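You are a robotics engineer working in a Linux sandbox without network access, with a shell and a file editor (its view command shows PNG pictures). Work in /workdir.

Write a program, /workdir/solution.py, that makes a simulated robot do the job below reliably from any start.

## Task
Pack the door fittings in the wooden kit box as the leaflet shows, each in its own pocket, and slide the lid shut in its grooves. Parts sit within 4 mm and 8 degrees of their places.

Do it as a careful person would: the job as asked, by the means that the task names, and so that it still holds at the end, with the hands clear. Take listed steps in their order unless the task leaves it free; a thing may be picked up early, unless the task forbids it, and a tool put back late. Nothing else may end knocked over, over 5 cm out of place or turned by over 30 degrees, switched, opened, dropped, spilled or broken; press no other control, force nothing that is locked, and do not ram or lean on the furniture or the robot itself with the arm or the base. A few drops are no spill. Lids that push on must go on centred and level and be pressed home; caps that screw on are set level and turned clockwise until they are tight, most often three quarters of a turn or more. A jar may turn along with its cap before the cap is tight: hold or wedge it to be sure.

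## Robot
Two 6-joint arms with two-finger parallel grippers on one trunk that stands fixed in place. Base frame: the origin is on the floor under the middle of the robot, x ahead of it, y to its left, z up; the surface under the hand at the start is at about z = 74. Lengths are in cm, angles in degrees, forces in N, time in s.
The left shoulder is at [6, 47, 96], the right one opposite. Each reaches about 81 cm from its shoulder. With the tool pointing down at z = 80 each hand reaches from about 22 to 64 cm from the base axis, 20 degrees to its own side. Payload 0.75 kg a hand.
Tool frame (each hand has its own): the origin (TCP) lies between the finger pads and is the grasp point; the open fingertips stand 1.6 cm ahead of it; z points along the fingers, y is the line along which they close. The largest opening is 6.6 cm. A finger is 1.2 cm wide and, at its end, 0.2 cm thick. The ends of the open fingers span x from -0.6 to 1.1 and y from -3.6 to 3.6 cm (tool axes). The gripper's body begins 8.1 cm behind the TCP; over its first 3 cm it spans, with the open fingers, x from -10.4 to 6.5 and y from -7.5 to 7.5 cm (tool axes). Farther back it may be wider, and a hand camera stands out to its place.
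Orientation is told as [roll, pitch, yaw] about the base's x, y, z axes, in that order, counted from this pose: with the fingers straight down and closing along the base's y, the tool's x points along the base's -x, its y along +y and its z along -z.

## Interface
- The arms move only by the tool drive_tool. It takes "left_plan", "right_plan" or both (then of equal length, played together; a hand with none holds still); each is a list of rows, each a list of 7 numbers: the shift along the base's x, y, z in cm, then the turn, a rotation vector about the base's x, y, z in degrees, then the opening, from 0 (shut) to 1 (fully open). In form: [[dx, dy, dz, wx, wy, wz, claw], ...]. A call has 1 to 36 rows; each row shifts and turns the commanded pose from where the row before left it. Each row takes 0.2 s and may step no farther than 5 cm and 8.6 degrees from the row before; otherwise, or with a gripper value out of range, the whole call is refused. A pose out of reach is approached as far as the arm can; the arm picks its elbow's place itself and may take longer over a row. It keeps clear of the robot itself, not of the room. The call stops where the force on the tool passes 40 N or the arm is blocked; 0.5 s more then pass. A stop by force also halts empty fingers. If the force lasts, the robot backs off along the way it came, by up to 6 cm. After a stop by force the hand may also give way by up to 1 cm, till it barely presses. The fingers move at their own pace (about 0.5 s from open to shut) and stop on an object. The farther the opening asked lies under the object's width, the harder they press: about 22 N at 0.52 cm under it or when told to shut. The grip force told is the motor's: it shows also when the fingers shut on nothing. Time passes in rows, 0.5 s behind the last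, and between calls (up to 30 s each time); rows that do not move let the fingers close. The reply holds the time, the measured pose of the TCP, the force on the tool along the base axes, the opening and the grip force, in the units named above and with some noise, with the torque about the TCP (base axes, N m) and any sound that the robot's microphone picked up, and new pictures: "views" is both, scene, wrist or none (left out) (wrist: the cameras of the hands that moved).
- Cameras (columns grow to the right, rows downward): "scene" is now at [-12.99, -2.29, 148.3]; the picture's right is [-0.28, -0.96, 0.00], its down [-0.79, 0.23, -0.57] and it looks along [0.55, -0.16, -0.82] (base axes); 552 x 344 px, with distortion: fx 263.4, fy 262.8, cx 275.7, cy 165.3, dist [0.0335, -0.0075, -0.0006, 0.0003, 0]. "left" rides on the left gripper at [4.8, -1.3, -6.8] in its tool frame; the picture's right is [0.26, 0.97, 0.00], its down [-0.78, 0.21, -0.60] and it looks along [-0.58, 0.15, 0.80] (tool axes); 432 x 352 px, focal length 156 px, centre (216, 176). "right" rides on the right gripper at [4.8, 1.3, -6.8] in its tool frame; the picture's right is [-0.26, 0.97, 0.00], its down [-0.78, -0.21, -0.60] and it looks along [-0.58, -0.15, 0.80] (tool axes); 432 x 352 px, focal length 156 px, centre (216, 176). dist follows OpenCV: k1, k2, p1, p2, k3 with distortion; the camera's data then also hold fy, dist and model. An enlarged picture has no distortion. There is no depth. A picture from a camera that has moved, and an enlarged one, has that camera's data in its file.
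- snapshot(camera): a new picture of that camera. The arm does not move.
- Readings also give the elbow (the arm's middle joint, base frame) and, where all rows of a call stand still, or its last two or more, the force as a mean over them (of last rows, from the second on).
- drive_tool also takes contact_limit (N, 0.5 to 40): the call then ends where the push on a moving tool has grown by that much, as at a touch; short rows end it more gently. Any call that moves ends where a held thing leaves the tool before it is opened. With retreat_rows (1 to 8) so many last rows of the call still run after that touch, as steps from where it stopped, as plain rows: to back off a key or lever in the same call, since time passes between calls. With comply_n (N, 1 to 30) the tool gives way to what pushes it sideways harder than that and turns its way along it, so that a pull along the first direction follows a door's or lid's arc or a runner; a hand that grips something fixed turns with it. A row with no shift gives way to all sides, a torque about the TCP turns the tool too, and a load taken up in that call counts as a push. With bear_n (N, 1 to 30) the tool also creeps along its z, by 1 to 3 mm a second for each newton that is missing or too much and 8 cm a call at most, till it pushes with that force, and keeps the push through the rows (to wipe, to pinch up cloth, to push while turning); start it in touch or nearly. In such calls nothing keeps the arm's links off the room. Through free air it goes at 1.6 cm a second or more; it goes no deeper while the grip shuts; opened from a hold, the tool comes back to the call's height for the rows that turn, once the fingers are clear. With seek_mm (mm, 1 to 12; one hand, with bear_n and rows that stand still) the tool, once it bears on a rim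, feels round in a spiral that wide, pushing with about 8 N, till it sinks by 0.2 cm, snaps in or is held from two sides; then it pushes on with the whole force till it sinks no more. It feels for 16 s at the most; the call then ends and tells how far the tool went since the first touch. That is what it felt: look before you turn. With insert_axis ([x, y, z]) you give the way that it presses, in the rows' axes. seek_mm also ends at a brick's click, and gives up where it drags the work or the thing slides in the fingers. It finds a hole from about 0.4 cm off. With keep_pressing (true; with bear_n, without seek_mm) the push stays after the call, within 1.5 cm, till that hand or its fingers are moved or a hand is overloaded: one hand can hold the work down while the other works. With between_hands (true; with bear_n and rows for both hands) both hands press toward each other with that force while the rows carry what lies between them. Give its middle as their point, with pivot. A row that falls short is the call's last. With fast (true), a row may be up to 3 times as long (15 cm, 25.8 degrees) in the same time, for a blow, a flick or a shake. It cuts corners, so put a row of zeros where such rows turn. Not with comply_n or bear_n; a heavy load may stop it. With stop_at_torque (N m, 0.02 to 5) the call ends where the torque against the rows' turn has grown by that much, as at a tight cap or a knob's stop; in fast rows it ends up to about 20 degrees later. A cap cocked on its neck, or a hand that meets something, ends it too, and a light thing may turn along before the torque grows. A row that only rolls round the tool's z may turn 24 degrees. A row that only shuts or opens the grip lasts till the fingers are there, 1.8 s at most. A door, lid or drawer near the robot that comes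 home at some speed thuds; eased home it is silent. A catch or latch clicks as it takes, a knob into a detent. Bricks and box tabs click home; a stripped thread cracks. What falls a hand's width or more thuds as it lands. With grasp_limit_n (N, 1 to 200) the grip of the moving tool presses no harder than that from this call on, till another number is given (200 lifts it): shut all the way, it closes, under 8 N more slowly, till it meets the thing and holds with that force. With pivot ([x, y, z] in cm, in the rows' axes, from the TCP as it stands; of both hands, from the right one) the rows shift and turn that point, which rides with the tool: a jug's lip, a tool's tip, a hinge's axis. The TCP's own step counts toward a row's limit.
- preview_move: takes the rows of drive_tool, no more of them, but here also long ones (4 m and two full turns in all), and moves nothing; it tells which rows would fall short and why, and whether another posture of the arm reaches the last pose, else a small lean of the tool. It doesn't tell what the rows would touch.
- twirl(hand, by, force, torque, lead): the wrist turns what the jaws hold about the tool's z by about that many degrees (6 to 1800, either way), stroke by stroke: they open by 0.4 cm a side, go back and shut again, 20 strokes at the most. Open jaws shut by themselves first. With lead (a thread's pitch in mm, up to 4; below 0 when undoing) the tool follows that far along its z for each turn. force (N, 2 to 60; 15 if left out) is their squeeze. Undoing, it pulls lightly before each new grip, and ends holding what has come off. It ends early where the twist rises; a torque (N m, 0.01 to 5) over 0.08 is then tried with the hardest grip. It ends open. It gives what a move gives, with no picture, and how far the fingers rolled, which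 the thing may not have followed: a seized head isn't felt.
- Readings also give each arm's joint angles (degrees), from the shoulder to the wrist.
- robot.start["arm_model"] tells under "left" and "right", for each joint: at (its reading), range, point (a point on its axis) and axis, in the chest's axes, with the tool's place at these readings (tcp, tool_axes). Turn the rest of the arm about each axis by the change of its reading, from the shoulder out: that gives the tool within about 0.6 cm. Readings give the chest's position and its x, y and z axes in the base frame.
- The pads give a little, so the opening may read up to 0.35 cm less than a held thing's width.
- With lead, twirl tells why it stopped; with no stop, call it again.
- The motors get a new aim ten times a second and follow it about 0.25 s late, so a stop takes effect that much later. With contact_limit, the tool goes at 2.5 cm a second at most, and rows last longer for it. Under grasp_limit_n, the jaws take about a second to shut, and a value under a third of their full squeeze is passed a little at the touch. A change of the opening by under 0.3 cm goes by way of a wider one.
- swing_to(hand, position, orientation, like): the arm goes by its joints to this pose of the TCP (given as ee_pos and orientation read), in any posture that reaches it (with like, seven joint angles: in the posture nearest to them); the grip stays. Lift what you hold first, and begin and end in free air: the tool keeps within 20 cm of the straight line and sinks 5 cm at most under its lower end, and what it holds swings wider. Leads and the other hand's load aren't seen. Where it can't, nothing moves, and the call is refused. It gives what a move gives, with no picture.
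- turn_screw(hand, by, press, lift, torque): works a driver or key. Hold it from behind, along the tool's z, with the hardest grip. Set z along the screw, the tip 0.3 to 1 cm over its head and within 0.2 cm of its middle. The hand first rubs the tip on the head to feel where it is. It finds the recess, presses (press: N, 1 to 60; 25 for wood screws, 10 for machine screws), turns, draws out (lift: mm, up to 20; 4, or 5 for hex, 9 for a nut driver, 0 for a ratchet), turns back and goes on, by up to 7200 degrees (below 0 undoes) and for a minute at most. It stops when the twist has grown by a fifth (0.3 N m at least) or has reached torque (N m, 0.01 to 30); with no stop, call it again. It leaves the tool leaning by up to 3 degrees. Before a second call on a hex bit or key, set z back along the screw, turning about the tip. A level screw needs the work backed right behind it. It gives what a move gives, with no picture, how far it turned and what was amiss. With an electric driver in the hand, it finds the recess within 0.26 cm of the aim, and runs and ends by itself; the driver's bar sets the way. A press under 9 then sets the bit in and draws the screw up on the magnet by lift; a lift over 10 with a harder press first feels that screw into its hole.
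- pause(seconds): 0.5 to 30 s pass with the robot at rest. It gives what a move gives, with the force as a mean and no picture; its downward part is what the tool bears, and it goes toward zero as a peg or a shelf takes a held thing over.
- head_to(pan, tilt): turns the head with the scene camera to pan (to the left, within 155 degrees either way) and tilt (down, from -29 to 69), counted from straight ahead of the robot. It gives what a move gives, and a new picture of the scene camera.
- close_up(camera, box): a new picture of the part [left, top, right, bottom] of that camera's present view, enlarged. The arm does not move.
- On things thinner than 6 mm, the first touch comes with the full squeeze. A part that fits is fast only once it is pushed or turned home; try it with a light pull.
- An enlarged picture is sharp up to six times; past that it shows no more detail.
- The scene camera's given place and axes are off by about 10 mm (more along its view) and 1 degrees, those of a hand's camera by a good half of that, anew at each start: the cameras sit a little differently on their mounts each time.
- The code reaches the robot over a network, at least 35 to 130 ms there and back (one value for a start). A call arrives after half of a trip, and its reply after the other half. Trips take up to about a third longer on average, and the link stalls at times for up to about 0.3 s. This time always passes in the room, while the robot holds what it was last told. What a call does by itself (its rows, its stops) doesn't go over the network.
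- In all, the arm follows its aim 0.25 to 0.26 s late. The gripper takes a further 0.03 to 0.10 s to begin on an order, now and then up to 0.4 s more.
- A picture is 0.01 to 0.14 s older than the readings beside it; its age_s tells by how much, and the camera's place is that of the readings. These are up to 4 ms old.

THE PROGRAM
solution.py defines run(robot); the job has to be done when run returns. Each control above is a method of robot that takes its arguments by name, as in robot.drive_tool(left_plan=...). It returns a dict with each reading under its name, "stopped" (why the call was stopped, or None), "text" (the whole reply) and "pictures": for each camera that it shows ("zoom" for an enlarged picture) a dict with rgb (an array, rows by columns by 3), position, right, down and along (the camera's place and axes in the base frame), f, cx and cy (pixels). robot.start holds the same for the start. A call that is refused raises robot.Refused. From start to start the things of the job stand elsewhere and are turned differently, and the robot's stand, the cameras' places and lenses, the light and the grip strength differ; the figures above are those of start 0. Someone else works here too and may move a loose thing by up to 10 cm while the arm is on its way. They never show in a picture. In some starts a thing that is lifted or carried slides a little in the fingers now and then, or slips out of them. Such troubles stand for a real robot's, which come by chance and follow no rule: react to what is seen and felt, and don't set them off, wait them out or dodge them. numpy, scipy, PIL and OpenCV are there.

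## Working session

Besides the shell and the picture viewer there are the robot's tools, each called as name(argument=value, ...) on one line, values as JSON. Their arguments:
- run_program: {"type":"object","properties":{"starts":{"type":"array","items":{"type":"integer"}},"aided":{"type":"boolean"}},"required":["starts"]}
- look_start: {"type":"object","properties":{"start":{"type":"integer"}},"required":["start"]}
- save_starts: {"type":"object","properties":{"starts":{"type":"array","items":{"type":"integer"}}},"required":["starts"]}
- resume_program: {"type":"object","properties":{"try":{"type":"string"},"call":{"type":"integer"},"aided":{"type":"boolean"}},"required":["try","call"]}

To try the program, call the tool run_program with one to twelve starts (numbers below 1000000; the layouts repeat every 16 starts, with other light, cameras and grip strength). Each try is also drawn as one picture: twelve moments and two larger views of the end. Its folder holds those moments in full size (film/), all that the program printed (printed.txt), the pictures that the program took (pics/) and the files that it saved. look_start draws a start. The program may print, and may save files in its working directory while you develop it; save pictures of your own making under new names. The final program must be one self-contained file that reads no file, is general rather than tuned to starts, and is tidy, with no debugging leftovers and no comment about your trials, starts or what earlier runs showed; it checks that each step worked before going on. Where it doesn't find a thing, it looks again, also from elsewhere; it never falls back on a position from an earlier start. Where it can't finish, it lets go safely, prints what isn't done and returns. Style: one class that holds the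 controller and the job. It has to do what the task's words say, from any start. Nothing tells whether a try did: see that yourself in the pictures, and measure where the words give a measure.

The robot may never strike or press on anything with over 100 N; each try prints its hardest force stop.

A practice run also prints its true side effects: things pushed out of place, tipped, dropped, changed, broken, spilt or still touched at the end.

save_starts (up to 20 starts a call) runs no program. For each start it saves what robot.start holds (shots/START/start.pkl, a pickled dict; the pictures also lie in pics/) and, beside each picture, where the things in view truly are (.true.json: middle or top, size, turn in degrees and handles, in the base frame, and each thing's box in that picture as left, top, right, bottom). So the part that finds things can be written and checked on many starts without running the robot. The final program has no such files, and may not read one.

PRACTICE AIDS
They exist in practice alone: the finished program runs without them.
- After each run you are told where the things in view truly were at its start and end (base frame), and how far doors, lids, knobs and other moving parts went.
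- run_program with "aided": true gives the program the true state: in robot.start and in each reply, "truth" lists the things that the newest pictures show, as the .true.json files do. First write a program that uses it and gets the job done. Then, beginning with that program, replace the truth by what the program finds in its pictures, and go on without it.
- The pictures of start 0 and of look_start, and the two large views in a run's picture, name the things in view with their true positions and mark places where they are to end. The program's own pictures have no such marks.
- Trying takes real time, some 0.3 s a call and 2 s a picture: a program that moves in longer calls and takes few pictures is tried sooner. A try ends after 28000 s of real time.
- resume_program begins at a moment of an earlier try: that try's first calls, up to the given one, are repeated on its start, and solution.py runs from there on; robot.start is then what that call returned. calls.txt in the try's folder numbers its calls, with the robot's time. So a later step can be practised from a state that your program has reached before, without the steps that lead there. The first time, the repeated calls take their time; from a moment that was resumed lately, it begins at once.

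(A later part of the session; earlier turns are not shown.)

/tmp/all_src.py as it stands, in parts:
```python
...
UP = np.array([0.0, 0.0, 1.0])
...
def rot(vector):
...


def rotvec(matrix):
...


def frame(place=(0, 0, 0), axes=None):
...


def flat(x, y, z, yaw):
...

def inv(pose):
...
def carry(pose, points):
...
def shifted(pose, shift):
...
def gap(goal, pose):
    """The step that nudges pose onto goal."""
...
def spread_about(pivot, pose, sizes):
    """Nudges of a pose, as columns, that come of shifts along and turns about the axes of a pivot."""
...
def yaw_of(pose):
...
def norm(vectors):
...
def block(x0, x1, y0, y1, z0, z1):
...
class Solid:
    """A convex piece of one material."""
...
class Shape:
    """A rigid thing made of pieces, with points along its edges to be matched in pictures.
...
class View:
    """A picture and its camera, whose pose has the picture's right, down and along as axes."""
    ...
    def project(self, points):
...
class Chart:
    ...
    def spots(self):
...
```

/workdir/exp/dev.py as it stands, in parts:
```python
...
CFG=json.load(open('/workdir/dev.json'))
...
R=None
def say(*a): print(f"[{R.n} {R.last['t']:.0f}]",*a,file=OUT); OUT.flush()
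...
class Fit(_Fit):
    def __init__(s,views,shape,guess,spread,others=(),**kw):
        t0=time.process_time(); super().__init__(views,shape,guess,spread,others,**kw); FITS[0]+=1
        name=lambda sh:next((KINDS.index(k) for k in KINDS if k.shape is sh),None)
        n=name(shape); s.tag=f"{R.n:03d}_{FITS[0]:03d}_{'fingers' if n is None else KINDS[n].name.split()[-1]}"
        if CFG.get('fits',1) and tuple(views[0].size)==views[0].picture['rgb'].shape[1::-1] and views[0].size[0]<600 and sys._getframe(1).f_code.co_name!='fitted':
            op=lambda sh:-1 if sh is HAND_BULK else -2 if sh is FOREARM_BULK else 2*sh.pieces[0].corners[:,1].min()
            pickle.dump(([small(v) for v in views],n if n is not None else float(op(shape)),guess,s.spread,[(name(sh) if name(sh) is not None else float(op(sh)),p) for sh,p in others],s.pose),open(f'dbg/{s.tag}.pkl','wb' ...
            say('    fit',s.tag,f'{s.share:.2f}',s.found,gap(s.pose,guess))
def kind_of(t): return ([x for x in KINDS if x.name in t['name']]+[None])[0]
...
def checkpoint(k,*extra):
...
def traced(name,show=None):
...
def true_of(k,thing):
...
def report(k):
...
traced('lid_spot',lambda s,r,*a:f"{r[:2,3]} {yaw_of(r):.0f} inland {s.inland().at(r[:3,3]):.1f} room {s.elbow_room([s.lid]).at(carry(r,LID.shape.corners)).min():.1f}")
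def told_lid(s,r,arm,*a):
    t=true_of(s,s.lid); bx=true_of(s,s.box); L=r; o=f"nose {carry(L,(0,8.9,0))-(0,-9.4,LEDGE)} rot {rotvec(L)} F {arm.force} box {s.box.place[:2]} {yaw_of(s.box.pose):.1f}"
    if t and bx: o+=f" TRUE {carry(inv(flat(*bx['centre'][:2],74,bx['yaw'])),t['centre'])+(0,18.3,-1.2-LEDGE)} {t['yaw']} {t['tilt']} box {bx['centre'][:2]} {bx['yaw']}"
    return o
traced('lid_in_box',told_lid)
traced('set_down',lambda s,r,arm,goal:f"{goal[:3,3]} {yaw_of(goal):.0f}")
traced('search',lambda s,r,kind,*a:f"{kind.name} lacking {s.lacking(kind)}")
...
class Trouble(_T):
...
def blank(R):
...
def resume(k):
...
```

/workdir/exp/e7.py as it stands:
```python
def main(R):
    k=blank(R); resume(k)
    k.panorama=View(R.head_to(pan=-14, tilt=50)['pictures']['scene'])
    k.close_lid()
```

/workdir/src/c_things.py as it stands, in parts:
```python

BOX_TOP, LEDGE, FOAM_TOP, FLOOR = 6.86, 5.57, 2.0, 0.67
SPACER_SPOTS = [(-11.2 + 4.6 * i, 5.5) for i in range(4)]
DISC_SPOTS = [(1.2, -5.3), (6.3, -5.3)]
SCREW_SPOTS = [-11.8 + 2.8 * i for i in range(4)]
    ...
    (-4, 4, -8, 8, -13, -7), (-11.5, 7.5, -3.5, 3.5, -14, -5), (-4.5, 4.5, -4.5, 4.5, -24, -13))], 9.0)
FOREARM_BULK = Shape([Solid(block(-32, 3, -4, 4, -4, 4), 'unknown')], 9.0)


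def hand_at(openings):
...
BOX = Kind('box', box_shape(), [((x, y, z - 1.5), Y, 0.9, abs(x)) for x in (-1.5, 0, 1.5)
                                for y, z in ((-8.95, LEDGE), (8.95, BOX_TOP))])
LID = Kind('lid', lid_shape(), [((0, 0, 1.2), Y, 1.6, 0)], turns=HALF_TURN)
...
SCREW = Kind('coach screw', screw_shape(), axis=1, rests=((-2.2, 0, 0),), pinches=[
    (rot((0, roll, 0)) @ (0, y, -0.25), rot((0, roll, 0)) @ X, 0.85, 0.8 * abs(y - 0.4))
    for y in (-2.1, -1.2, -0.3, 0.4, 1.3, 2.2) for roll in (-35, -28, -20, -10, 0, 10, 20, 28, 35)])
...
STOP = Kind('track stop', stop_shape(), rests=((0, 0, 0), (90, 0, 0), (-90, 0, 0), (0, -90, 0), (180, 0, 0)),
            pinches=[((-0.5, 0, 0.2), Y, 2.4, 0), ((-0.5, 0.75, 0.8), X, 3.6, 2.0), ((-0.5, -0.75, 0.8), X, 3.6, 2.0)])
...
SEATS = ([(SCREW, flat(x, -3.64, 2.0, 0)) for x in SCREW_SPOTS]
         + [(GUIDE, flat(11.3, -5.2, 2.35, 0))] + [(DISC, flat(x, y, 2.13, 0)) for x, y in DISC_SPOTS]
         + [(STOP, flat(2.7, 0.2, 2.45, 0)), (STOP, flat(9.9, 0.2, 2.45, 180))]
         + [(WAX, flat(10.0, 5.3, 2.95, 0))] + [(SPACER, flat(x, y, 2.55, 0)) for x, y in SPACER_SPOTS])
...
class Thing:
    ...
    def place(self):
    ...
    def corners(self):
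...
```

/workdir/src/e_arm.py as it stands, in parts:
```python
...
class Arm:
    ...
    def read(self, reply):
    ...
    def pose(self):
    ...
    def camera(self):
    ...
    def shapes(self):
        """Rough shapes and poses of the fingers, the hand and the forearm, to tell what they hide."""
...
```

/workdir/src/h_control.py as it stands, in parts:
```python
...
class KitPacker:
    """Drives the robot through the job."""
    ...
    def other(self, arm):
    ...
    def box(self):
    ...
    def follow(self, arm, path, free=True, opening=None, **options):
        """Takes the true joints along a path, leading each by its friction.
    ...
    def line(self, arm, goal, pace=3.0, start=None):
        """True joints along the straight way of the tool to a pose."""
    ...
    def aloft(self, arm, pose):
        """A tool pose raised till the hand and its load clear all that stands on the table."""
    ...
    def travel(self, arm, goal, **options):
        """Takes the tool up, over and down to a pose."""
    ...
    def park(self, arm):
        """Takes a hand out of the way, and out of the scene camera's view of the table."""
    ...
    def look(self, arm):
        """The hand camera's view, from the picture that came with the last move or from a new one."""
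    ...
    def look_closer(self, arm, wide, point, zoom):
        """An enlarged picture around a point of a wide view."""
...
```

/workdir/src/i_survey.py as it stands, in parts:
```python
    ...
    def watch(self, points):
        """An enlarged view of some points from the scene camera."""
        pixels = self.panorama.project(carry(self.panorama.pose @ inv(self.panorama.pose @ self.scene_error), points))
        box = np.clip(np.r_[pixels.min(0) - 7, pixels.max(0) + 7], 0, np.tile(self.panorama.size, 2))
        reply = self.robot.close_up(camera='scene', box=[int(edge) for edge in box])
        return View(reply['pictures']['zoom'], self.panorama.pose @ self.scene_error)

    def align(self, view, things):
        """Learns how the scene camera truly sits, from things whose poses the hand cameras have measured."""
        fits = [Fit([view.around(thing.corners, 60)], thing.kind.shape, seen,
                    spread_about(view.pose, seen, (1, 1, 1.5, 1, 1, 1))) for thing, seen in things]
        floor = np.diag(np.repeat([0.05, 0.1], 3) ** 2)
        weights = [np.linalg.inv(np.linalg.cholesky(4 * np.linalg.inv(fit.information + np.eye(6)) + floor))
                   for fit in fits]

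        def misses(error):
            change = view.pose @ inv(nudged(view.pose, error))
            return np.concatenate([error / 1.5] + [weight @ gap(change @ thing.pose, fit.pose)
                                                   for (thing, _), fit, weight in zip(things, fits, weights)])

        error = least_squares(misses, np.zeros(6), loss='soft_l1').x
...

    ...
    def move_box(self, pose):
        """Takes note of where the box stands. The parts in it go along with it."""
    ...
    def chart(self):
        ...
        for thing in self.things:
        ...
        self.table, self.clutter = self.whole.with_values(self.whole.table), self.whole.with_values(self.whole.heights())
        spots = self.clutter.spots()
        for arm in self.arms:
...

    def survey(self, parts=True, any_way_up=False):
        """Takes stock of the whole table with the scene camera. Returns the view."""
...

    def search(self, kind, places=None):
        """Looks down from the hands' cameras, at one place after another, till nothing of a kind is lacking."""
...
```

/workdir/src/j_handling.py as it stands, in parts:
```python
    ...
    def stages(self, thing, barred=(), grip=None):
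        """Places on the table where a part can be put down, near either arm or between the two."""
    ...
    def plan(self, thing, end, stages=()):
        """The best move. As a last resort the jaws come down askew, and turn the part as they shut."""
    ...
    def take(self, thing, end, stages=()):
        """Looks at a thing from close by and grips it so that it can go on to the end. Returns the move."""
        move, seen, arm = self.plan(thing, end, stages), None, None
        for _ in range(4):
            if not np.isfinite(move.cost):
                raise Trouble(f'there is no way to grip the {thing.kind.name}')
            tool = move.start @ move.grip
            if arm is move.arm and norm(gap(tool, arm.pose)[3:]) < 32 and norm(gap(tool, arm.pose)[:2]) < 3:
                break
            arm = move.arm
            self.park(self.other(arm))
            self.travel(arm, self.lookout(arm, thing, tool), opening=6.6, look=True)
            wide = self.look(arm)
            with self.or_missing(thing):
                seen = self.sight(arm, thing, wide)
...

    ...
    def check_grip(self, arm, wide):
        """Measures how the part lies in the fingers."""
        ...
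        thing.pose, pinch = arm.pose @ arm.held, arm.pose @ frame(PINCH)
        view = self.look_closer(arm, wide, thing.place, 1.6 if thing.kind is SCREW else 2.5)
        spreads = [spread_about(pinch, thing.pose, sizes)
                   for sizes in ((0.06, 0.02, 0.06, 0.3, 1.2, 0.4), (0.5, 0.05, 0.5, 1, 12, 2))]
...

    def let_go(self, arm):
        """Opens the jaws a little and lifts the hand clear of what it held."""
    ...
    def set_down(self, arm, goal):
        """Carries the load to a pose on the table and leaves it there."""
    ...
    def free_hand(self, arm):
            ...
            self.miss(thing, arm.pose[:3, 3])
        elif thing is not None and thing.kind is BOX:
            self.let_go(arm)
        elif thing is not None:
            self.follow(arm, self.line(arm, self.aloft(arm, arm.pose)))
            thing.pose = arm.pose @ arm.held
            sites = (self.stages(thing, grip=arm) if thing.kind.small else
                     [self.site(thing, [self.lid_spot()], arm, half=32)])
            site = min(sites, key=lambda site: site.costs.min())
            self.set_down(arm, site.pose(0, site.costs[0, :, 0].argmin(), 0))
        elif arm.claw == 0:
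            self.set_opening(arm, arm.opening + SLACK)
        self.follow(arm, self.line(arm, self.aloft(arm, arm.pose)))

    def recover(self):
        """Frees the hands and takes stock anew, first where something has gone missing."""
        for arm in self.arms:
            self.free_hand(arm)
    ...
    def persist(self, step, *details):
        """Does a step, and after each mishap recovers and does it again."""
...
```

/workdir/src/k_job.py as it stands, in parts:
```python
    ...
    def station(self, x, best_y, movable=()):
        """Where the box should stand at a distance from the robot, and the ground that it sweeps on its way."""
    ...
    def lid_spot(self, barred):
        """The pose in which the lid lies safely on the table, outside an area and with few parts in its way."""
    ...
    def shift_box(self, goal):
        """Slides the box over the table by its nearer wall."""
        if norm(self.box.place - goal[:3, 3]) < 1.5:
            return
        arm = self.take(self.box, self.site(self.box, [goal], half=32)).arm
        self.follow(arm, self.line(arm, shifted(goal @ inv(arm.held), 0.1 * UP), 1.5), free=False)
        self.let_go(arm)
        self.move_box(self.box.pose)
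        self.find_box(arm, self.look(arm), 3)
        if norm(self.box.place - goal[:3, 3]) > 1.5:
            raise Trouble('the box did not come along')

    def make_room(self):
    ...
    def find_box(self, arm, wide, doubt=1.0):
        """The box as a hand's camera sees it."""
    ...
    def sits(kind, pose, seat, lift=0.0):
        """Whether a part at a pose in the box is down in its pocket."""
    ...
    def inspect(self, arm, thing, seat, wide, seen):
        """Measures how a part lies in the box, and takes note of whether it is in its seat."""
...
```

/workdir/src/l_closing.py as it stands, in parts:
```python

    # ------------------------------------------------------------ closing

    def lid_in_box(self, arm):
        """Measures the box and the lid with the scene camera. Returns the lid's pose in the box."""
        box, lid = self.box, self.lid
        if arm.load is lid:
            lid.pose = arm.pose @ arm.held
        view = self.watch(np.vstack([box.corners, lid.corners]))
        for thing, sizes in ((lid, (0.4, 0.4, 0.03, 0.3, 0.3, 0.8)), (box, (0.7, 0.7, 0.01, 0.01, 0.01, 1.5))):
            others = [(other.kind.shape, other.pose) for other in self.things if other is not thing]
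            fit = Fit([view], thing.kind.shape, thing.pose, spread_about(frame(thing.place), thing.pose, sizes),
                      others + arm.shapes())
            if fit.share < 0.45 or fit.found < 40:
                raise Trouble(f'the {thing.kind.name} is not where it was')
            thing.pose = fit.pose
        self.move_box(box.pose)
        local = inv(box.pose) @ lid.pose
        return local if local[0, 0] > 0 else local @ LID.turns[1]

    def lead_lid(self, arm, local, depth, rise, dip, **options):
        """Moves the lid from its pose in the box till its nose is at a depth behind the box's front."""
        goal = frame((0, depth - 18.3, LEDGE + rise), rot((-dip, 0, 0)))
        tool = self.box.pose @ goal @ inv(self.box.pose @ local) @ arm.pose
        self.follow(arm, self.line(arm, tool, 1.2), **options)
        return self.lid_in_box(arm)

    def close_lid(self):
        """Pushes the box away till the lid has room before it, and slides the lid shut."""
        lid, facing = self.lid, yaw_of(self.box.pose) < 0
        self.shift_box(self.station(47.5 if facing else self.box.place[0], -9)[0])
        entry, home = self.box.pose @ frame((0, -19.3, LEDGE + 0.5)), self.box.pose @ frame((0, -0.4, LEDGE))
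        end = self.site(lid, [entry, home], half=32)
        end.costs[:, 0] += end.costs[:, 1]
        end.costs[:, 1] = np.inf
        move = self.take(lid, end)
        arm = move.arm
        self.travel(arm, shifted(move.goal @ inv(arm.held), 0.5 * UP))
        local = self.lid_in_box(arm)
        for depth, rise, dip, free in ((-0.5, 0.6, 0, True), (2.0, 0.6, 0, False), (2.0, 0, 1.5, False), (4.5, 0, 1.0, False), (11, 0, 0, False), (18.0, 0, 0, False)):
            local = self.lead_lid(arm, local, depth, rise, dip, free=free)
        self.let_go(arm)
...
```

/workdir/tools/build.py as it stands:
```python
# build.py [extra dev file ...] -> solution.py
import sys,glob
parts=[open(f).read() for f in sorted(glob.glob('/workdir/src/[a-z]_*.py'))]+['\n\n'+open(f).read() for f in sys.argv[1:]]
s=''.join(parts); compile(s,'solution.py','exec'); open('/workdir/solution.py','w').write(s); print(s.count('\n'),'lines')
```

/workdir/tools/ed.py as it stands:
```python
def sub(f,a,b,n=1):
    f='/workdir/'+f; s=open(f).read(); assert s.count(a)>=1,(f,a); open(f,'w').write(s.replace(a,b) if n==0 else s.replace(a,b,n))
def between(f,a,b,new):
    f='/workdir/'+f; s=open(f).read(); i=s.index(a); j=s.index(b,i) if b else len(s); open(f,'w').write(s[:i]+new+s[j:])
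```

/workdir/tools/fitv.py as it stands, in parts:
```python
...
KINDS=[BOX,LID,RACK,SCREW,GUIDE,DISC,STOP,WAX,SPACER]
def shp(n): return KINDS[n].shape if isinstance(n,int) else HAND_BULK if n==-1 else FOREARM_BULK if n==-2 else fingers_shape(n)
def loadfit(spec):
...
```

```bash
cd /workdir && cut -c1-220 runs/022_start0/out.txt | tail -n +8 | head -50
```

```text
[326 735]     fit 326_004_lid 0.69 213 [ 0.38 -0.1   0.01  0.16 -0.02 -2.23]
[326 735]     fit 326_005_box 0.99 518 [ 0.08 -0.    0.   -0.   -0.    0.07]
[326 735]   lid_in_box nose [ 0.68 -0.83  0.86] rot [-0.16 -0.44 -2.28] F [1.5 2.5 3.7] box [46.67 -7.84] -87.8 TRUE [ 0.32 -1.12  0.83] -88.0 1 box [46.7, -8.0] -88.0
[328 737]     fit 328_006_lid 0.61 204 [-0.04 -0.08 -0.01  0.06  0.05 -0.15]
[328 737]     fit 328_007_box 0.99 512 [ 0.    0.    0.   -0.   -0.    0.04]
[328 737]   lid_in_box nose [-0.39 -0.92  0.61] rot [0.11 0.17 2.  ] F [-6.7 -9.5  1.8] box [46.67 -7.84] -87.7 TRUE [ 0.04 -0.71  0.53] -86.0 0 box [46.7, -8.0] -88.0
[330 740]     fit 330_008_lid 0.77 256 [-0.08 -0.02 -0.01  0.15 -0.31  0.2 ]
[330 740]     fit 330_009_box 0.99 413 [ 0.03  0.03  0.    0.   -0.   -0.13]
[330 740]   lid_in_box nose [-0.09  2.05  0.66] rot [0.37 0.06 1.21] F [ -8.  -10.4  -0.1] box [46.69 -7.8 ] -87.9 TRUE [0.14 2.29 0.53] -87.0 0 box [46.7, -8.0] -88.0
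[332 742]     fit 332_010_lid 0.78 260 [-0.06 -0.07  0.    0.15 -0.71  0.1 ]
[332 742]     fit 332_011_box 0.99 404 [ 0.02 -0.01  0.    0.   -0.   -0.02]
[332 742]   lid_in_box nose [-0.1   2.19  0.02] rot [-0.92  0.13  0.34] F [-8.5 -9.7  1.6] box [46.71 -7.81] -87.9 TRUE [-0.06  2.39  0.13] -88.0 1 box [46.7, -8.0] -88.0
[334 744]     fit 334_012_lid 0.78 259 [-0.07 -0.06 -0.    0.28 -0.84 -0.16]
[334 744]     fit 334_013_box 0.99 334 [ 0.    0.    0.   -0.   -0.   -0.01]
[334 744]   lid_in_box nose [-0.13  4.49  0.01] rot [-0.78  0.07  0.41] F [ -9.6 -10.5   2.6] box [46.71 -7.81] -87.9 TRUE [-0.07  4.79  0.13] -88.0 1 box [46.7, -8.0] -88.0
[336 748]     fit 336_014_lid 0.72 230 [-0.05 -0.05  0.01  0.22 -0.94 -0.21]
[336 748]     fit 336_015_box 0.97 238 [ 0.01  0.01  0.   -0.   -0.   -0.03]
[336 748]   lid_in_box nose [-0.12 11.06  0.04] rot [-0.09  0.14  0.43] F [-11.5 -11.4   1.2] box [46.73 -7.8 ] -87.9 TRUE [-0.04 11.3   0.03] -88.0 0 box [46.7, -8.0] -88.0
[338 751]     fit 338_016_lid 0.92 190 [-0.05 -0.03  0.02  0.28 -1.14 -0.63]
[338 751]     fit 338_017_box 0.98 357 [-0.06 -0.02  0.01  0.   -0.   -0.08]
[338 751]   lid_in_box nose [-0.17 17.73  0.06] rot [-0.38  0.07  0.05] F [-19.7 -14.7   4.1] box [46.67 -7.82] -88.0 TRUE [-0.11 17.9   0.03] -88.0 0 box [46.7, -8.0] -88.0
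[343 762]     fit 343_018_lid 0.95 310 [-0.07 -0.03  0.02  0.18 -1.51 -0.66]
[343 762]     fit 343_019_box 0.97 533 [ 0.03 -0.02  0.01 -0.   -0.   -0.03]
[343 762]   lid_in_box nose [-0.19 17.69  0.12] rot [-0.01 -0.04  0.05] F [ -2.5 -14.1   2.6] box [46.7  -7.84] -88.1 TRUE [-0.11 17.9   0.03] -88.0 0 box [46.7, -8.0] -88.0
[343 762] END real 121 cpu 7
```

```bash
cd /workdir && G=1.5 python3 tools/fitv.py 2 1.3 022_start0:326_004 022_start0:328_006 022_start0:332_010 022_start0:343_018
```

```text
(no output)
```

View /tmp/a.png

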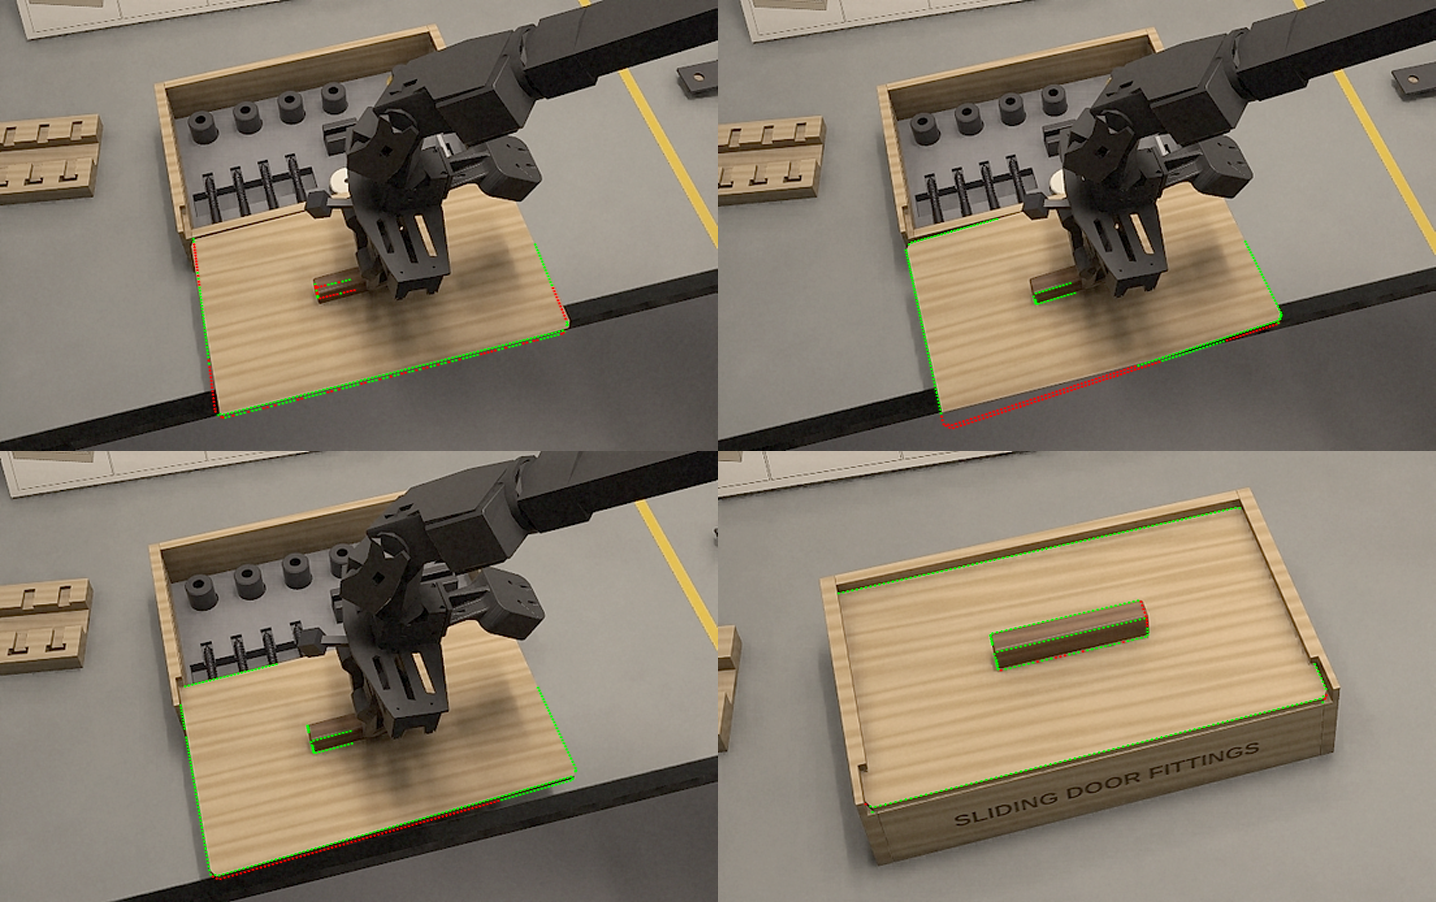

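```bash
cd /workdir && python3 - <<'E'
exec(open('/workdir/tools/ed.py').read())
sub('src/c_things.py','''FOREARM_BULK = Shape([Solid(block(-32, 3, -4, 4, -4, 4), 'unknown')], 9.0)
''','''FOREARM_BULK = Shape([Solid(block(-32, 3, -4, 4, -4, 4), 'unknown')], 9.0)
PLATFORM = Shape([Solid(block(-10, 17.2, -61.5, 61.5, 77.3, 83.5), 'unknown')], 9.0)
''')
between('src/i_survey.py',"        spots = self.clutter.spots()","    def survey",'''        self.clutter.values[(np.abs(self.clutter.spots()) < PLATFORM.corners.max(0)[:2]).all(-1)] = PLATFORM.corners[-1, 2]

''')
sub('exp/dev.py',"-2 if sh is FOREARM_BULK else","-2 if sh is FOREARM_BULK else -3 if sh is PLATFORM else")
sub('tools/fitv.py',"FOREARM_BULK if n==-2 else","FOREARM_BULK if n==-2 else PLATFORM if n==-3 else")
sub('src/i_survey.py','''    def align(self, view, things):''','''    def surroundings(self, thing):
        """The shapes and poses of all that may hide a thing from the scene camera, or stand behind it."""
        scene = [(other.kind.shape, other.pose) for other in self.things
                 if other is not thing and norm(other.place - thing.place) < (12 if other.kind.small else 30)]
        return scene + self.left.shapes() + self.right.shapes() + [(PLATFORM, np.eye(4))]

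    def measure(self, view, thing, sizes):
        """Corrects a large thing's pose from a view of the scene camera."""
        fit = Fit([view], thing.kind.shape, thing.pose, spread_about(frame(thing.place), thing.pose, sizes),
                  self.surroundings(thing))
        if fit.share < 0.45 or fit.found < 40:
            raise Trouble(f'the {thing.kind.name} is not where it was')
        thing.pose = fit.pose

    def align(self, view, things):''')
sub('src/i_survey.py',"        pixels = self.panorama.project(carry(self.panorama.pose @ inv(self.panorama.pose @ self.scene_error), points))\n","        pose = self.panorama.pose @ self.scene_error\n        pixels = self.panorama.project(carry(self.panorama.pose @ inv(pose), points))\n")
sub('src/i_survey.py',"View(reply['pictures']['zoom'], self.panorama.pose @ self.scene_error)","View(reply['pictures']['zoom'], pose)")
sub('src/j_handling.py','''        view = self.look_closer(arm, wide, thing.place, 1.6 if thing.kind is SCREW else 2.5)
        spreads''','''        zoom = 1.6 if thing.kind is SCREW else 2.5
        view = wide if thing.kind is LID else self.look_closer(arm, wide, thing.place, zoom)
        spreads''')
sub('src/k_job.py','''        if norm(self.box.place - goal[:3, 3]) < 1.5:
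            return
        arm = self.take(self.box, self.site(self.box, [goal], half=32)).arm
        self.follow(arm, self.line(arm, shifted(goal @ inv(arm.held), 0.1 * UP), 1.5), free=False)
        self.let_go(arm)
        self.move_box(self.box.pose)
        self.find_box(arm, self.look(arm), 3)
        if norm(self.box.place - goal[:3, 3]) > 1.5:
            raise Trouble('the box did not come along')
''','''        for _ in range(4):
            miss = gap(goal, self.box.pose)
            if abs(miss[0]) < 1.5 and abs(miss[1]) < 2.5 and abs(miss[5]) < 4.5:
                return
            arm = self.take(self.box, self.site(self.box, [goal], half=32)).arm
            self.follow(arm, self.line(arm, shifted(goal @ inv(arm.held), 0.1 * UP), 1.5), free=False)
            self.let_go(arm)
            self.move_box(self.box.pose)
            self.find_box(arm, self.look(arm), 3)
        raise Trouble('the box does not come along')
''')
open('/workdir/src/k_job.py','a').write('''
    def check_packing(self):
        """Looks into the box from the head, and with a hand's camera at each part that does not seem to be seated."""
        for arm in self.arms:
            self.park(arm)
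        view = self.watch(self.box.corners)
        self.measure(view, self.box, (0.7, 0.7, 0.01, 0.01, 0.01, 1.5))
        self.move_box(self.box.pose)
        for thing in [thing for thing in self.things if thing.seat is not None]:
            fit = Fit([view], thing.kind.shape, thing.pose, (0.07, 0.07, 0.07, 0.5, 0.5, 0.5), self.surroundings(thing))
            if fit.share < 0.55 or not self.sits(thing.kind, inv(self.box.pose) @ fit.pose, thing.seat):
                move = self.plan(thing, self.site(thing, [thing.pose]))
                self.park(self.other(move.arm))
                self.travel(move.arm, self.aloft(move.arm, move.start @ move.grip), opening=6.6, look=True)
                wide = self.look(move.arm)
                self.inspect(move.arm, thing, thing.seat, wide, self.find_box(move.arm, wide, 0.5))

    def empty_seats(self):
        return [(kind, seat) for kind, seat in SEATS if not any(thing.seat is seat for thing in self.things)]
''')
open('/workdir/src/l_closing.py','w').write('''
    # ------------------------------------------------------------ closing

    def lid_in_box(self):
        """The lid's pose in the box."""
        local = inv(self.box.pose) @ self.lid.pose
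        return local if local[0, 0] > 0 else local @ LID.turns[1]

    def lid_depth(self):
        """How far the lid's nose is behind the box's front, or zero if the lid is not in line with the grooves."""
        x, y, z = carry(self.lid_in_box(), (0, 8.9, 0))
        return y + 9.4 if abs(x) < 1 and abs(y) < 9.4 and abs(z - LEDGE) < 1 else 0.0

    def watch_lid(self):
        """Measures the lid and the box in one view of the scene camera."""
        local, grooved = self.lid_in_box(), self.lid_depth() > 6
        if grooved:
            self.lid.pose = self.box.pose @ flat(0, local[1, 3], LEDGE, 0)
        view = self.watch(np.vstack([self.box.corners, self.lid.corners]))
        self.measure(view, self.lid, (0.4, 0.4, 0.01, 0.01, 0.01, 0.6) if grooved else (0.4, 0.4, 0.03, 0.3, 0.3, 0.6))
        self.measure(view, self.box, (0.8, 0.5, 0.01, 0.01, 0.01, 1.2))
        self.move_box(self.box.pose)

    def lead_lid(self, arm, depth, rise=0.0, dip=0.0):
        """Moves the lid's nose to a depth behind the box's front. Tells whether it got there.

        The lid's middle goes to a rise over the ledge, and its nose dips by an angle.
        """
        lid = self.lid
        goal = self.box.pose @ frame((0, depth - 18.3, LEDGE + rise), rot((-dip, 0, 0)))
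        tool = goal @ inv(self.box.pose @ self.lid_in_box()) @ arm.pose
        self.follow(arm, self.line(arm, tool, 1.2), free=depth < 0 and self.lid_depth() < 0.5)
        lid.pose = arm.pose @ arm.held
        self.watch_lid()
        return self.lid_in_box()[1, 3] > depth - 18.3 - 0.7

    def thread_lid(self, arm):
        """Brings the lid's nose over the ledge, lowers it there and leads it into the grooves."""
        rise = 0.0
        for _ in range(5):
            self.check_grip(arm, self.look(arm))
            self.watch_lid()
            self.lead_lid(arm, -0.5, rise + 0.6)
            if not self.lead_lid(arm, 1.8, rise + 0.6):
                rise += 0.3
            elif self.lead_lid(arm, 1.9, rise, 1.5) and self.lead_lid(arm, 4.5, rise, 1.0):
                return
            else:
                rise -= 0.15
            self.lead_lid(arm, -0.8, rise + 0.3)
        raise Trouble('the lid does not find its grooves')

    def close_lid(self):
        """Pushes the box away till the lid has room to go in, and slides the lid shut."""
        for _ in range(4):
            if self.lid_depth() > LID_HOME - 0.2:
                return
            grooved = self.lid_depth() > 6
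            if not grooved:
                self.shift_box(self.station(47.5 if yaw_of(self.box.pose) < 0 else self.box.place[0], -9)[0])
            ways = [(-1.0, 0.9)] * (not grooved) + [(LID_HOME, 0.0)]
            end = self.site(self.lid, [self.box.pose @ frame((0, depth - 18.3, LEDGE + rise)) for depth, rise in ways],
                            half=32)
            end.costs = end.costs.sum(1, keepdims=True)
            move = self.take(self.lid, end)
            arm = move.arm
            if grooved:
                self.watch_lid()
            else:
                self.travel(arm, move.goal @ inv(arm.held), look=True)
                self.thread_lid(arm)
            for depth in (11, LID_HOME + 0.25):
                if self.lid_depth() < depth and not self.lead_lid(arm, depth):
                    raise Trouble('the lid sticks in its grooves')
            self.let_go(arm)
            self.park(arm)
            self.watch_lid()
        raise Trouble('the lid does not shut')

    # ------------------------------------------------------------ the job

    def work(self):
        """Does the job. Returns what is left undone."""
        self.persist(self.calibrate)
        self.persist(self.make_room)
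        for _ in range(3):
            for kind, seat in self.empty_seats():
                self.persist(self.pack, kind, seat)
            self.persist(self.check_packing)
            if not self.empty_seats():
                return self.persist(self.close_lid)
        raise Trouble('not all parts stay in their pockets')
''')
sub('src/c_things.py',"BOX_TOP, LEDGE, FOAM_TOP, FLOOR = 6.86, 5.57, 2.0, 0.67\n","BOX_TOP, LEDGE, FOAM_TOP, FLOOR = 6.86, 5.57, 2.0, 0.67\nLID_HOME = 17.9\n")
between('src/j_handling.py',"        elif thing is not None and thing.kind is BOX:","        elif arm.claw == 0:",'''        elif thing is not None:
            thing.pose = arm.pose @ arm.held
            depth = self.lid_depth() if thing.kind is LID else 0
            if thing.kind is BOX or depth > 10:
                return self.let_go(arm)
            clear = shifted(arm.pose, -(depth + 0.5) * self.box.pose[:3, 1] * (depth > 0))
            self.follow(arm, np.vstack([self.line(arm, clear, 1.2),
                                        self.line(arm, self.aloft(arm, clear), start=clear)]))
            thing.pose = arm.pose @ arm.held
            sites = (self.stages(thing, grip=arm) if thing.kind.small else
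                     [self.site(thing, [self.lid_spot(self.box.corners)], arm, half=32)])
            site = min(sites, key=lambda site: site.costs.min())
            self.set_down(arm, site.pose(0, site.costs[0, :, 0].argmin(), 0))
''')
between('exp/dev.py',"def told_lid","traced('set_down'",'''def told_lid(s,r,*a):
    t=true_of(s,s.lid); bx=true_of(s,s.box); L=s.lid_in_box(); o=f"nose {carry(L,(0,8.9,0))-(0,-9.4,LEDGE)} rot {rotvec(L)} box {s.box.place[:2]} {yaw_of(s.box.pose):.1f}"
    if t and bx: o+=f" TRUE {carry(inv(flat(*bx['centre'][:2],74,bx['yaw'])),t['centre'])+(0,18.3,-1.2-LEDGE)} {t['yaw']-bx['yaw']} {t['tilt']}"
    return o
traced('watch_lid',told_lid)
''')
open('/workdir/exp/e7.py','w').write('''_pack=KitPacker.pack
def pack(s,kind,seat):
    if not s.missed and not any(a.load for a in s.arms): checkpoint(s,'pack')
    return _pack(s,kind,seat)
KitPacker.pack=pack
def main(R):
    k=blank(R); stage='start'
    if CFG.get('ck'):
        stage=resume(k)[0]
        if getattr(k,'panorama',None) is None: k.panorama=View(R.head_to(pan=-14, tilt=50)['pictures']['scene'])
    if stage=='start':
        k.persist(k.calibrate); say('cal',k.box.place,k.lid.place); report(k); checkpoint(k,'room')
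    if stage in('start','room'): k.persist(k.make_room); report(k)
    if CFG.get('stop')=='room': return
    for _ in range(3):
        for kind,seat in k.empty_seats(): k.persist(k.pack,kind,seat)
        k.persist(k.check_packing)
        if not k.empty_seats(): break
    checkpoint(k,'lid'); k.persist(k.close_lid); say('DONE')
''')
E
python3 tools/build.py exp/dev.py exp/e7.py
```

```text
2230 lines
```

resume_program(try="020_start0", call=313, aided=true)

```text
start 0: the program ran to its end; ended at 764 s after 31 calls; force stops 0; side effects: none; picture: runs/023_start0/film.png
truly, at the start (base frame, cm): wooden kit box middle [59.1, -4.6, 77.4], turned -87.0 degrees; sliding lid middle [36.0, -5.3, 75.2], turned -91.0 degrees; wall spacer middle [29.4, 29.0, 75.9], turned -141.0 degrees; wall spacer middle [34.7, 28.0, 75.9], turned -63.0 degrees; wall spacer middle [28.2, 12.9, 75.9], turned 19.0 degrees; wall spacer middle [40.1, 25.1, 75.9], turned -42.0 degrees; coach screw middle [54.6, 25.0, 75.2], turned 173.0 degrees; coach screw middle [43.0, 16.6, 74.6], turned 124.0 degrees; coach screw middle [57.6, 32.1, 74.6], turned -91.0 degrees; coach screw middle [60.5, 13.4, 74.6], turned 89.0 degrees; track stop middle [40.0, -32.8, 75.8], turned -47.0 degrees; track stop middle [32.8, -35.4, 75.8], turned -106.0 degrees; anti-jump disc middle [56.2, -25.3, 74.9], turned 16.0 degrees; anti-jump disc middle [58.2, -35.0, 74.9], turned -40.0 degrees; floor guide middle [70.1, -43.5, 75.7], turned -75.0 degrees; wax pot middle [66.6, -24.4, 76.3], turned 95.0 degrees
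truly, at the end (base frame, cm): wooden kit box middle [46.8, -8.1, 77.4], turned -88.0 degrees; sliding lid middle [46.4, -8.1, 80.8], turned -88.0 degrees; wall spacer middle [51.9, 3.3, 76.5], turned 82.0 degrees
```

```bash
cd /workdir && cut -c1-160 runs/023_start0/out.txt | head -70
```

```text
[315 697]     fit 315_001_box 0.96 863 [ 0.03 -0.05  0.01 -0.   -0.01  0.18]
[315 697]     fit 315_002_pot 0.82 176 [ 0.02  0.05  0.   -0.12  0.04 -0.01]
[315 697]     fit 315_003_disc 0.98 116 [-0.    0.06 -0.02 -0.04  0.11  0.01]
[315 697]     fit 315_004_disc 1.00 111 [-0.04 -0.06 -0.03  0.01  0.02  0.03]
[315 697]     fit 315_005_stop 1.00 159 [ 0.02  0.04  0.02  0.11  0.01 -0.1 ]
[315 697]     fit 315_006_stop 0.99 165 [-0.03 -0.08 -0.01  0.07 -0.    0.02]
[315 697]     fit 315_007_spacer 0.85 83 [-0.03  0.03 -0.02 -0.05 -0.07 -0.  ]
[315 697]     fit 315_008_spacer 0.84 97 [ 0.03  0.03  0.02 -0.05  0.03  0.  ]
[315 697]     fit 315_009_spacer 0.87 99 [-0.02  0.07 -0.02 -0.2  -0.08 -0.02]
[315 697]     fit 315_010_spacer 0.83 84 [-0.01  0.07 -0.   -0.2  -0.07  0.01]
[315 697]     fit 315_011_screw 0.99 108 [-0.02 -0.05 -0.02  0.02  0.02  0.13]
[315 697]     fit 315_012_screw 0.79 93 [-0.04  0.05 -0.03 -0.01  0.08  0.27]
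[315 697]     fit 315_013_screw 0.82 75 [-0.02 -0.03 -0.01  0.    0.06  0.11]
[315 697]     fit 315_014_guide 0.90 95 [-0.06 -0.07 -0.02  0.23  0.02  0.23]
[315 697]     fit 315_015_screw 0.93 101 [-0.02 -0.03 -0.01  0.    0.01  0.42]
[315 697] CK 315 lid
[317 709]     fit 317_016_box 0.90 375 [-0.04 -0.01  0.11  0.01  0.15  0.02]
[318 712]   settle miss(tool) [ 0.05 -0.04 -0.04] [-0.03 -0.09  0.06]
[319 713]   grip box at [35.29 -5.87 74.  ] right cost 2.8 tilt 9 final True op 2.6->0.88 held-plan [ 0.05  0.   -0.07  0.    0.07  0.  ]
[322 718]     fit 322_017_box 0.88 175 [ 0.17  0.1   0.14 -0.01  0.04  0.52]
[323 726]     fit 323_018_lid 0.92 212 [ 0.17 -0.11  0.06 -0.1   0.15 -0.43]
[324 729]   settle miss(tool) [-0.09 -0.06 -0.08] [ 0.07 -0.   -0.16]
[325 730]   grip lid at [ 27.29 -74.51  74.  ] right cost 0.6 tilt 10 final True op 3.3->1.56 held-plan [-0.13  0.   -0.1   0.   -0.14  0.  ]
[326 737]     fit 326_019_lid 0.85 91 [ 0.    0.03 -0.03 -0.16  0.15  0.1 ]
[327 737]     fit 327_020_lid 0.93 146 [ 0.03 -0.04 -0.01  0.01 -0.03 -0.39]
[327 737]     fit 327_021_box 0.93 514 [ 0.09 -0.01  0.   -0.   -0.    0.08]
[327 737]   watch_lid nose [ 0.27 -1.13  0.73] rot [-0.19 -0.32 -0.53] box [46.73 -7.97] -88.1 TRUE [ 0.22 -1.12  0.83] -1.0 0
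[329 740]     fit 329_022_lid 0.89 231 [-0.03 -0.03 -0.    0.14 -0.11 -0.52]
[329 740]     fit 329_023_box 0.92 488 [ 0.01  0.01  0.    0.   -0.    0.02]
[329 740]   watch_lid nose [-0.06 -0.54  0.58] rot [ 0.21  0.01 -0.04] box [46.74 -7.96] -88.1 TRUE [-0.05 -0.41  0.63] 0.0 1
[331 742]     fit 331_024_lid 0.78 259 [-0.04 -0.03  0.    0.21 -0.58 -0.32]
[331 742]     fit 331_025_box 0.92 421 [ 0. -0.  0.  0. -0.  0.]
[331 742]   watch_lid nose [0.01 1.72 0.66] rot [0.49 0.19 0.3 ] box [46.74 -7.96] -88.1 TRUE [0.13 1.89 0.63] 0.0 1
[333 744]     fit 333_026_lid 0.78 264 [-0.05 -0.06  0.    0.23 -0.75 -0.38]
[333 744]     fit 333_027_box 0.90 412 [-0.01  0.    0.    0.   -0.   -0.01]
[333 744]   watch_lid nose [-0.04  1.93 -0.03] rot [-1.32 -0.1   0.21] box [46.73 -7.96] -88.1 TRUE [0.03 2.09 0.23] 0.0 1
[335 746]     fit 335_028_lid 0.77 255 [-0.07 -0.04  0.01  0.25 -0.88 -0.32]
[335 746]     fit 335_029_box 0.89 331 [ 0.02  0.    0.   -0.   -0.   -0.06]
[335 746]   watch_lid nose [-0.13  4.49 -0.04] rot [-0.98  0.13  0.61] box [46.75 -7.96] -88.2 TRUE [0.03 4.69 0.13] 0.0 1
[337 749]     fit 337_030_lid 0.71 220 [-0.01 -0.02  0.    0.   -0.    0.11]
[337 749]     fit 337_031_box 0.88 253 [ 0.02 -0.    0.   -0.   -0.    0.01]
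[337 749]   watch_lid nose [ 0.   11.05  0.  ] rot [0.  0.  0.1] box [46.77 -7.96] -88.1 TRUE [ 0.05 11.19  0.03] 0.0 0
[339 752]     fit 339_032_lid 0.92 191 [ 0.02  0.07  0.    0.   -0.   -0.1 ]
[339 752]     fit 339_033_box 0.98 346 [-0.04  0.01  0.01  0.   -0.   -0.09]
[339 752]   watch_lid nose [-0.06 17.8   0.  ] rot [ 0.    0.   -0.01] box [46.73 -7.95] -88.2 TRUE [-0.01 17.9   0.03] 0.0 0
[344 764]     fit 344_034_lid 0.97 325 [ 0.03  0.    0.    0.   -0.    0.03]
[344 764]     fit 344_035_box 0.96 539 [ 0.02 -0.03  0.01 -0.   -0.   -0.04]
[344 764]   watch_lid nose [-0.04 17.79  0.  ] rot [0.   0.   0.07] box [46.76 -7.98] -88.3 TRUE [-0.01 17.9   0.03] 0.0 0
[344 764] DONE
[344 764] END real 140 cpu 9
```

```bash
cd /workdir && python3 - <<'E'
exec(open('/workdir/tools/ed.py').read())
sub('src/l_closing.py',"LID_HOME - 0.2","LID_HOME - 0.3")
open('/workdir/exp/dev.py','a').write('''def told_packing(s,r):
    bx=true_of(s,s.box); o=[]
    if not bx: return ''
    for kind,seat in SEATS:
        B=flat(*bx['centre'][:2],74,yaw_of(s.box.pose)); T=[t for t in R.truth if kind_of(t) is kind]
        if not T: o.append(kind.name+' unseen'); continue
        t=min(T,key=lambda t:norm(carry(inv(B),t['centre'])-seat[:3,3])); e=carry(inv(B),t['centre'])-seat[:3,3]
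        if norm(e)>.3 or t['tilt']>5: o.append(f"{kind.name} {e} tilt {t['tilt']}")
    return f"empty {len(s.empty_seats())} TRUE-OFF {o}"
traced('check_packing',told_packing)
''')
open('/workdir/tools/sum.py','w').write('''import sys,glob,re,collections
for d in sorted(sum((glob.glob(f'/workdir/runs/{a}*') for a in sys.argv[1:]),[])):
    L=open(d+'/out.txt').read().splitlines()
    sinks=[l for l in L if '  sink' in l]; miss=collections.Counter(l.split()[3] for l in sinks if ' False ' in l)
    print('==',d.split('/')[-1],L[-1],'DONE' if any('DONE' in l for l in L) else 'NOT DONE','grips',sum('  grip' in l for l in L),'landings missed',dict(miss))
    n=0
    for l in L:
        if re.search('TROUBLE|STOP|check_packing|Error|lid_spot|seated False',l):
            n+=1
            if n<14: print('  ',l[:170])
    if n>=14: print('   ...',n)
''')
E
echo '{}' > dev.json; python3 tools/build.py exp/dev.py exp/e7.py
```

```text
2240 lines
```

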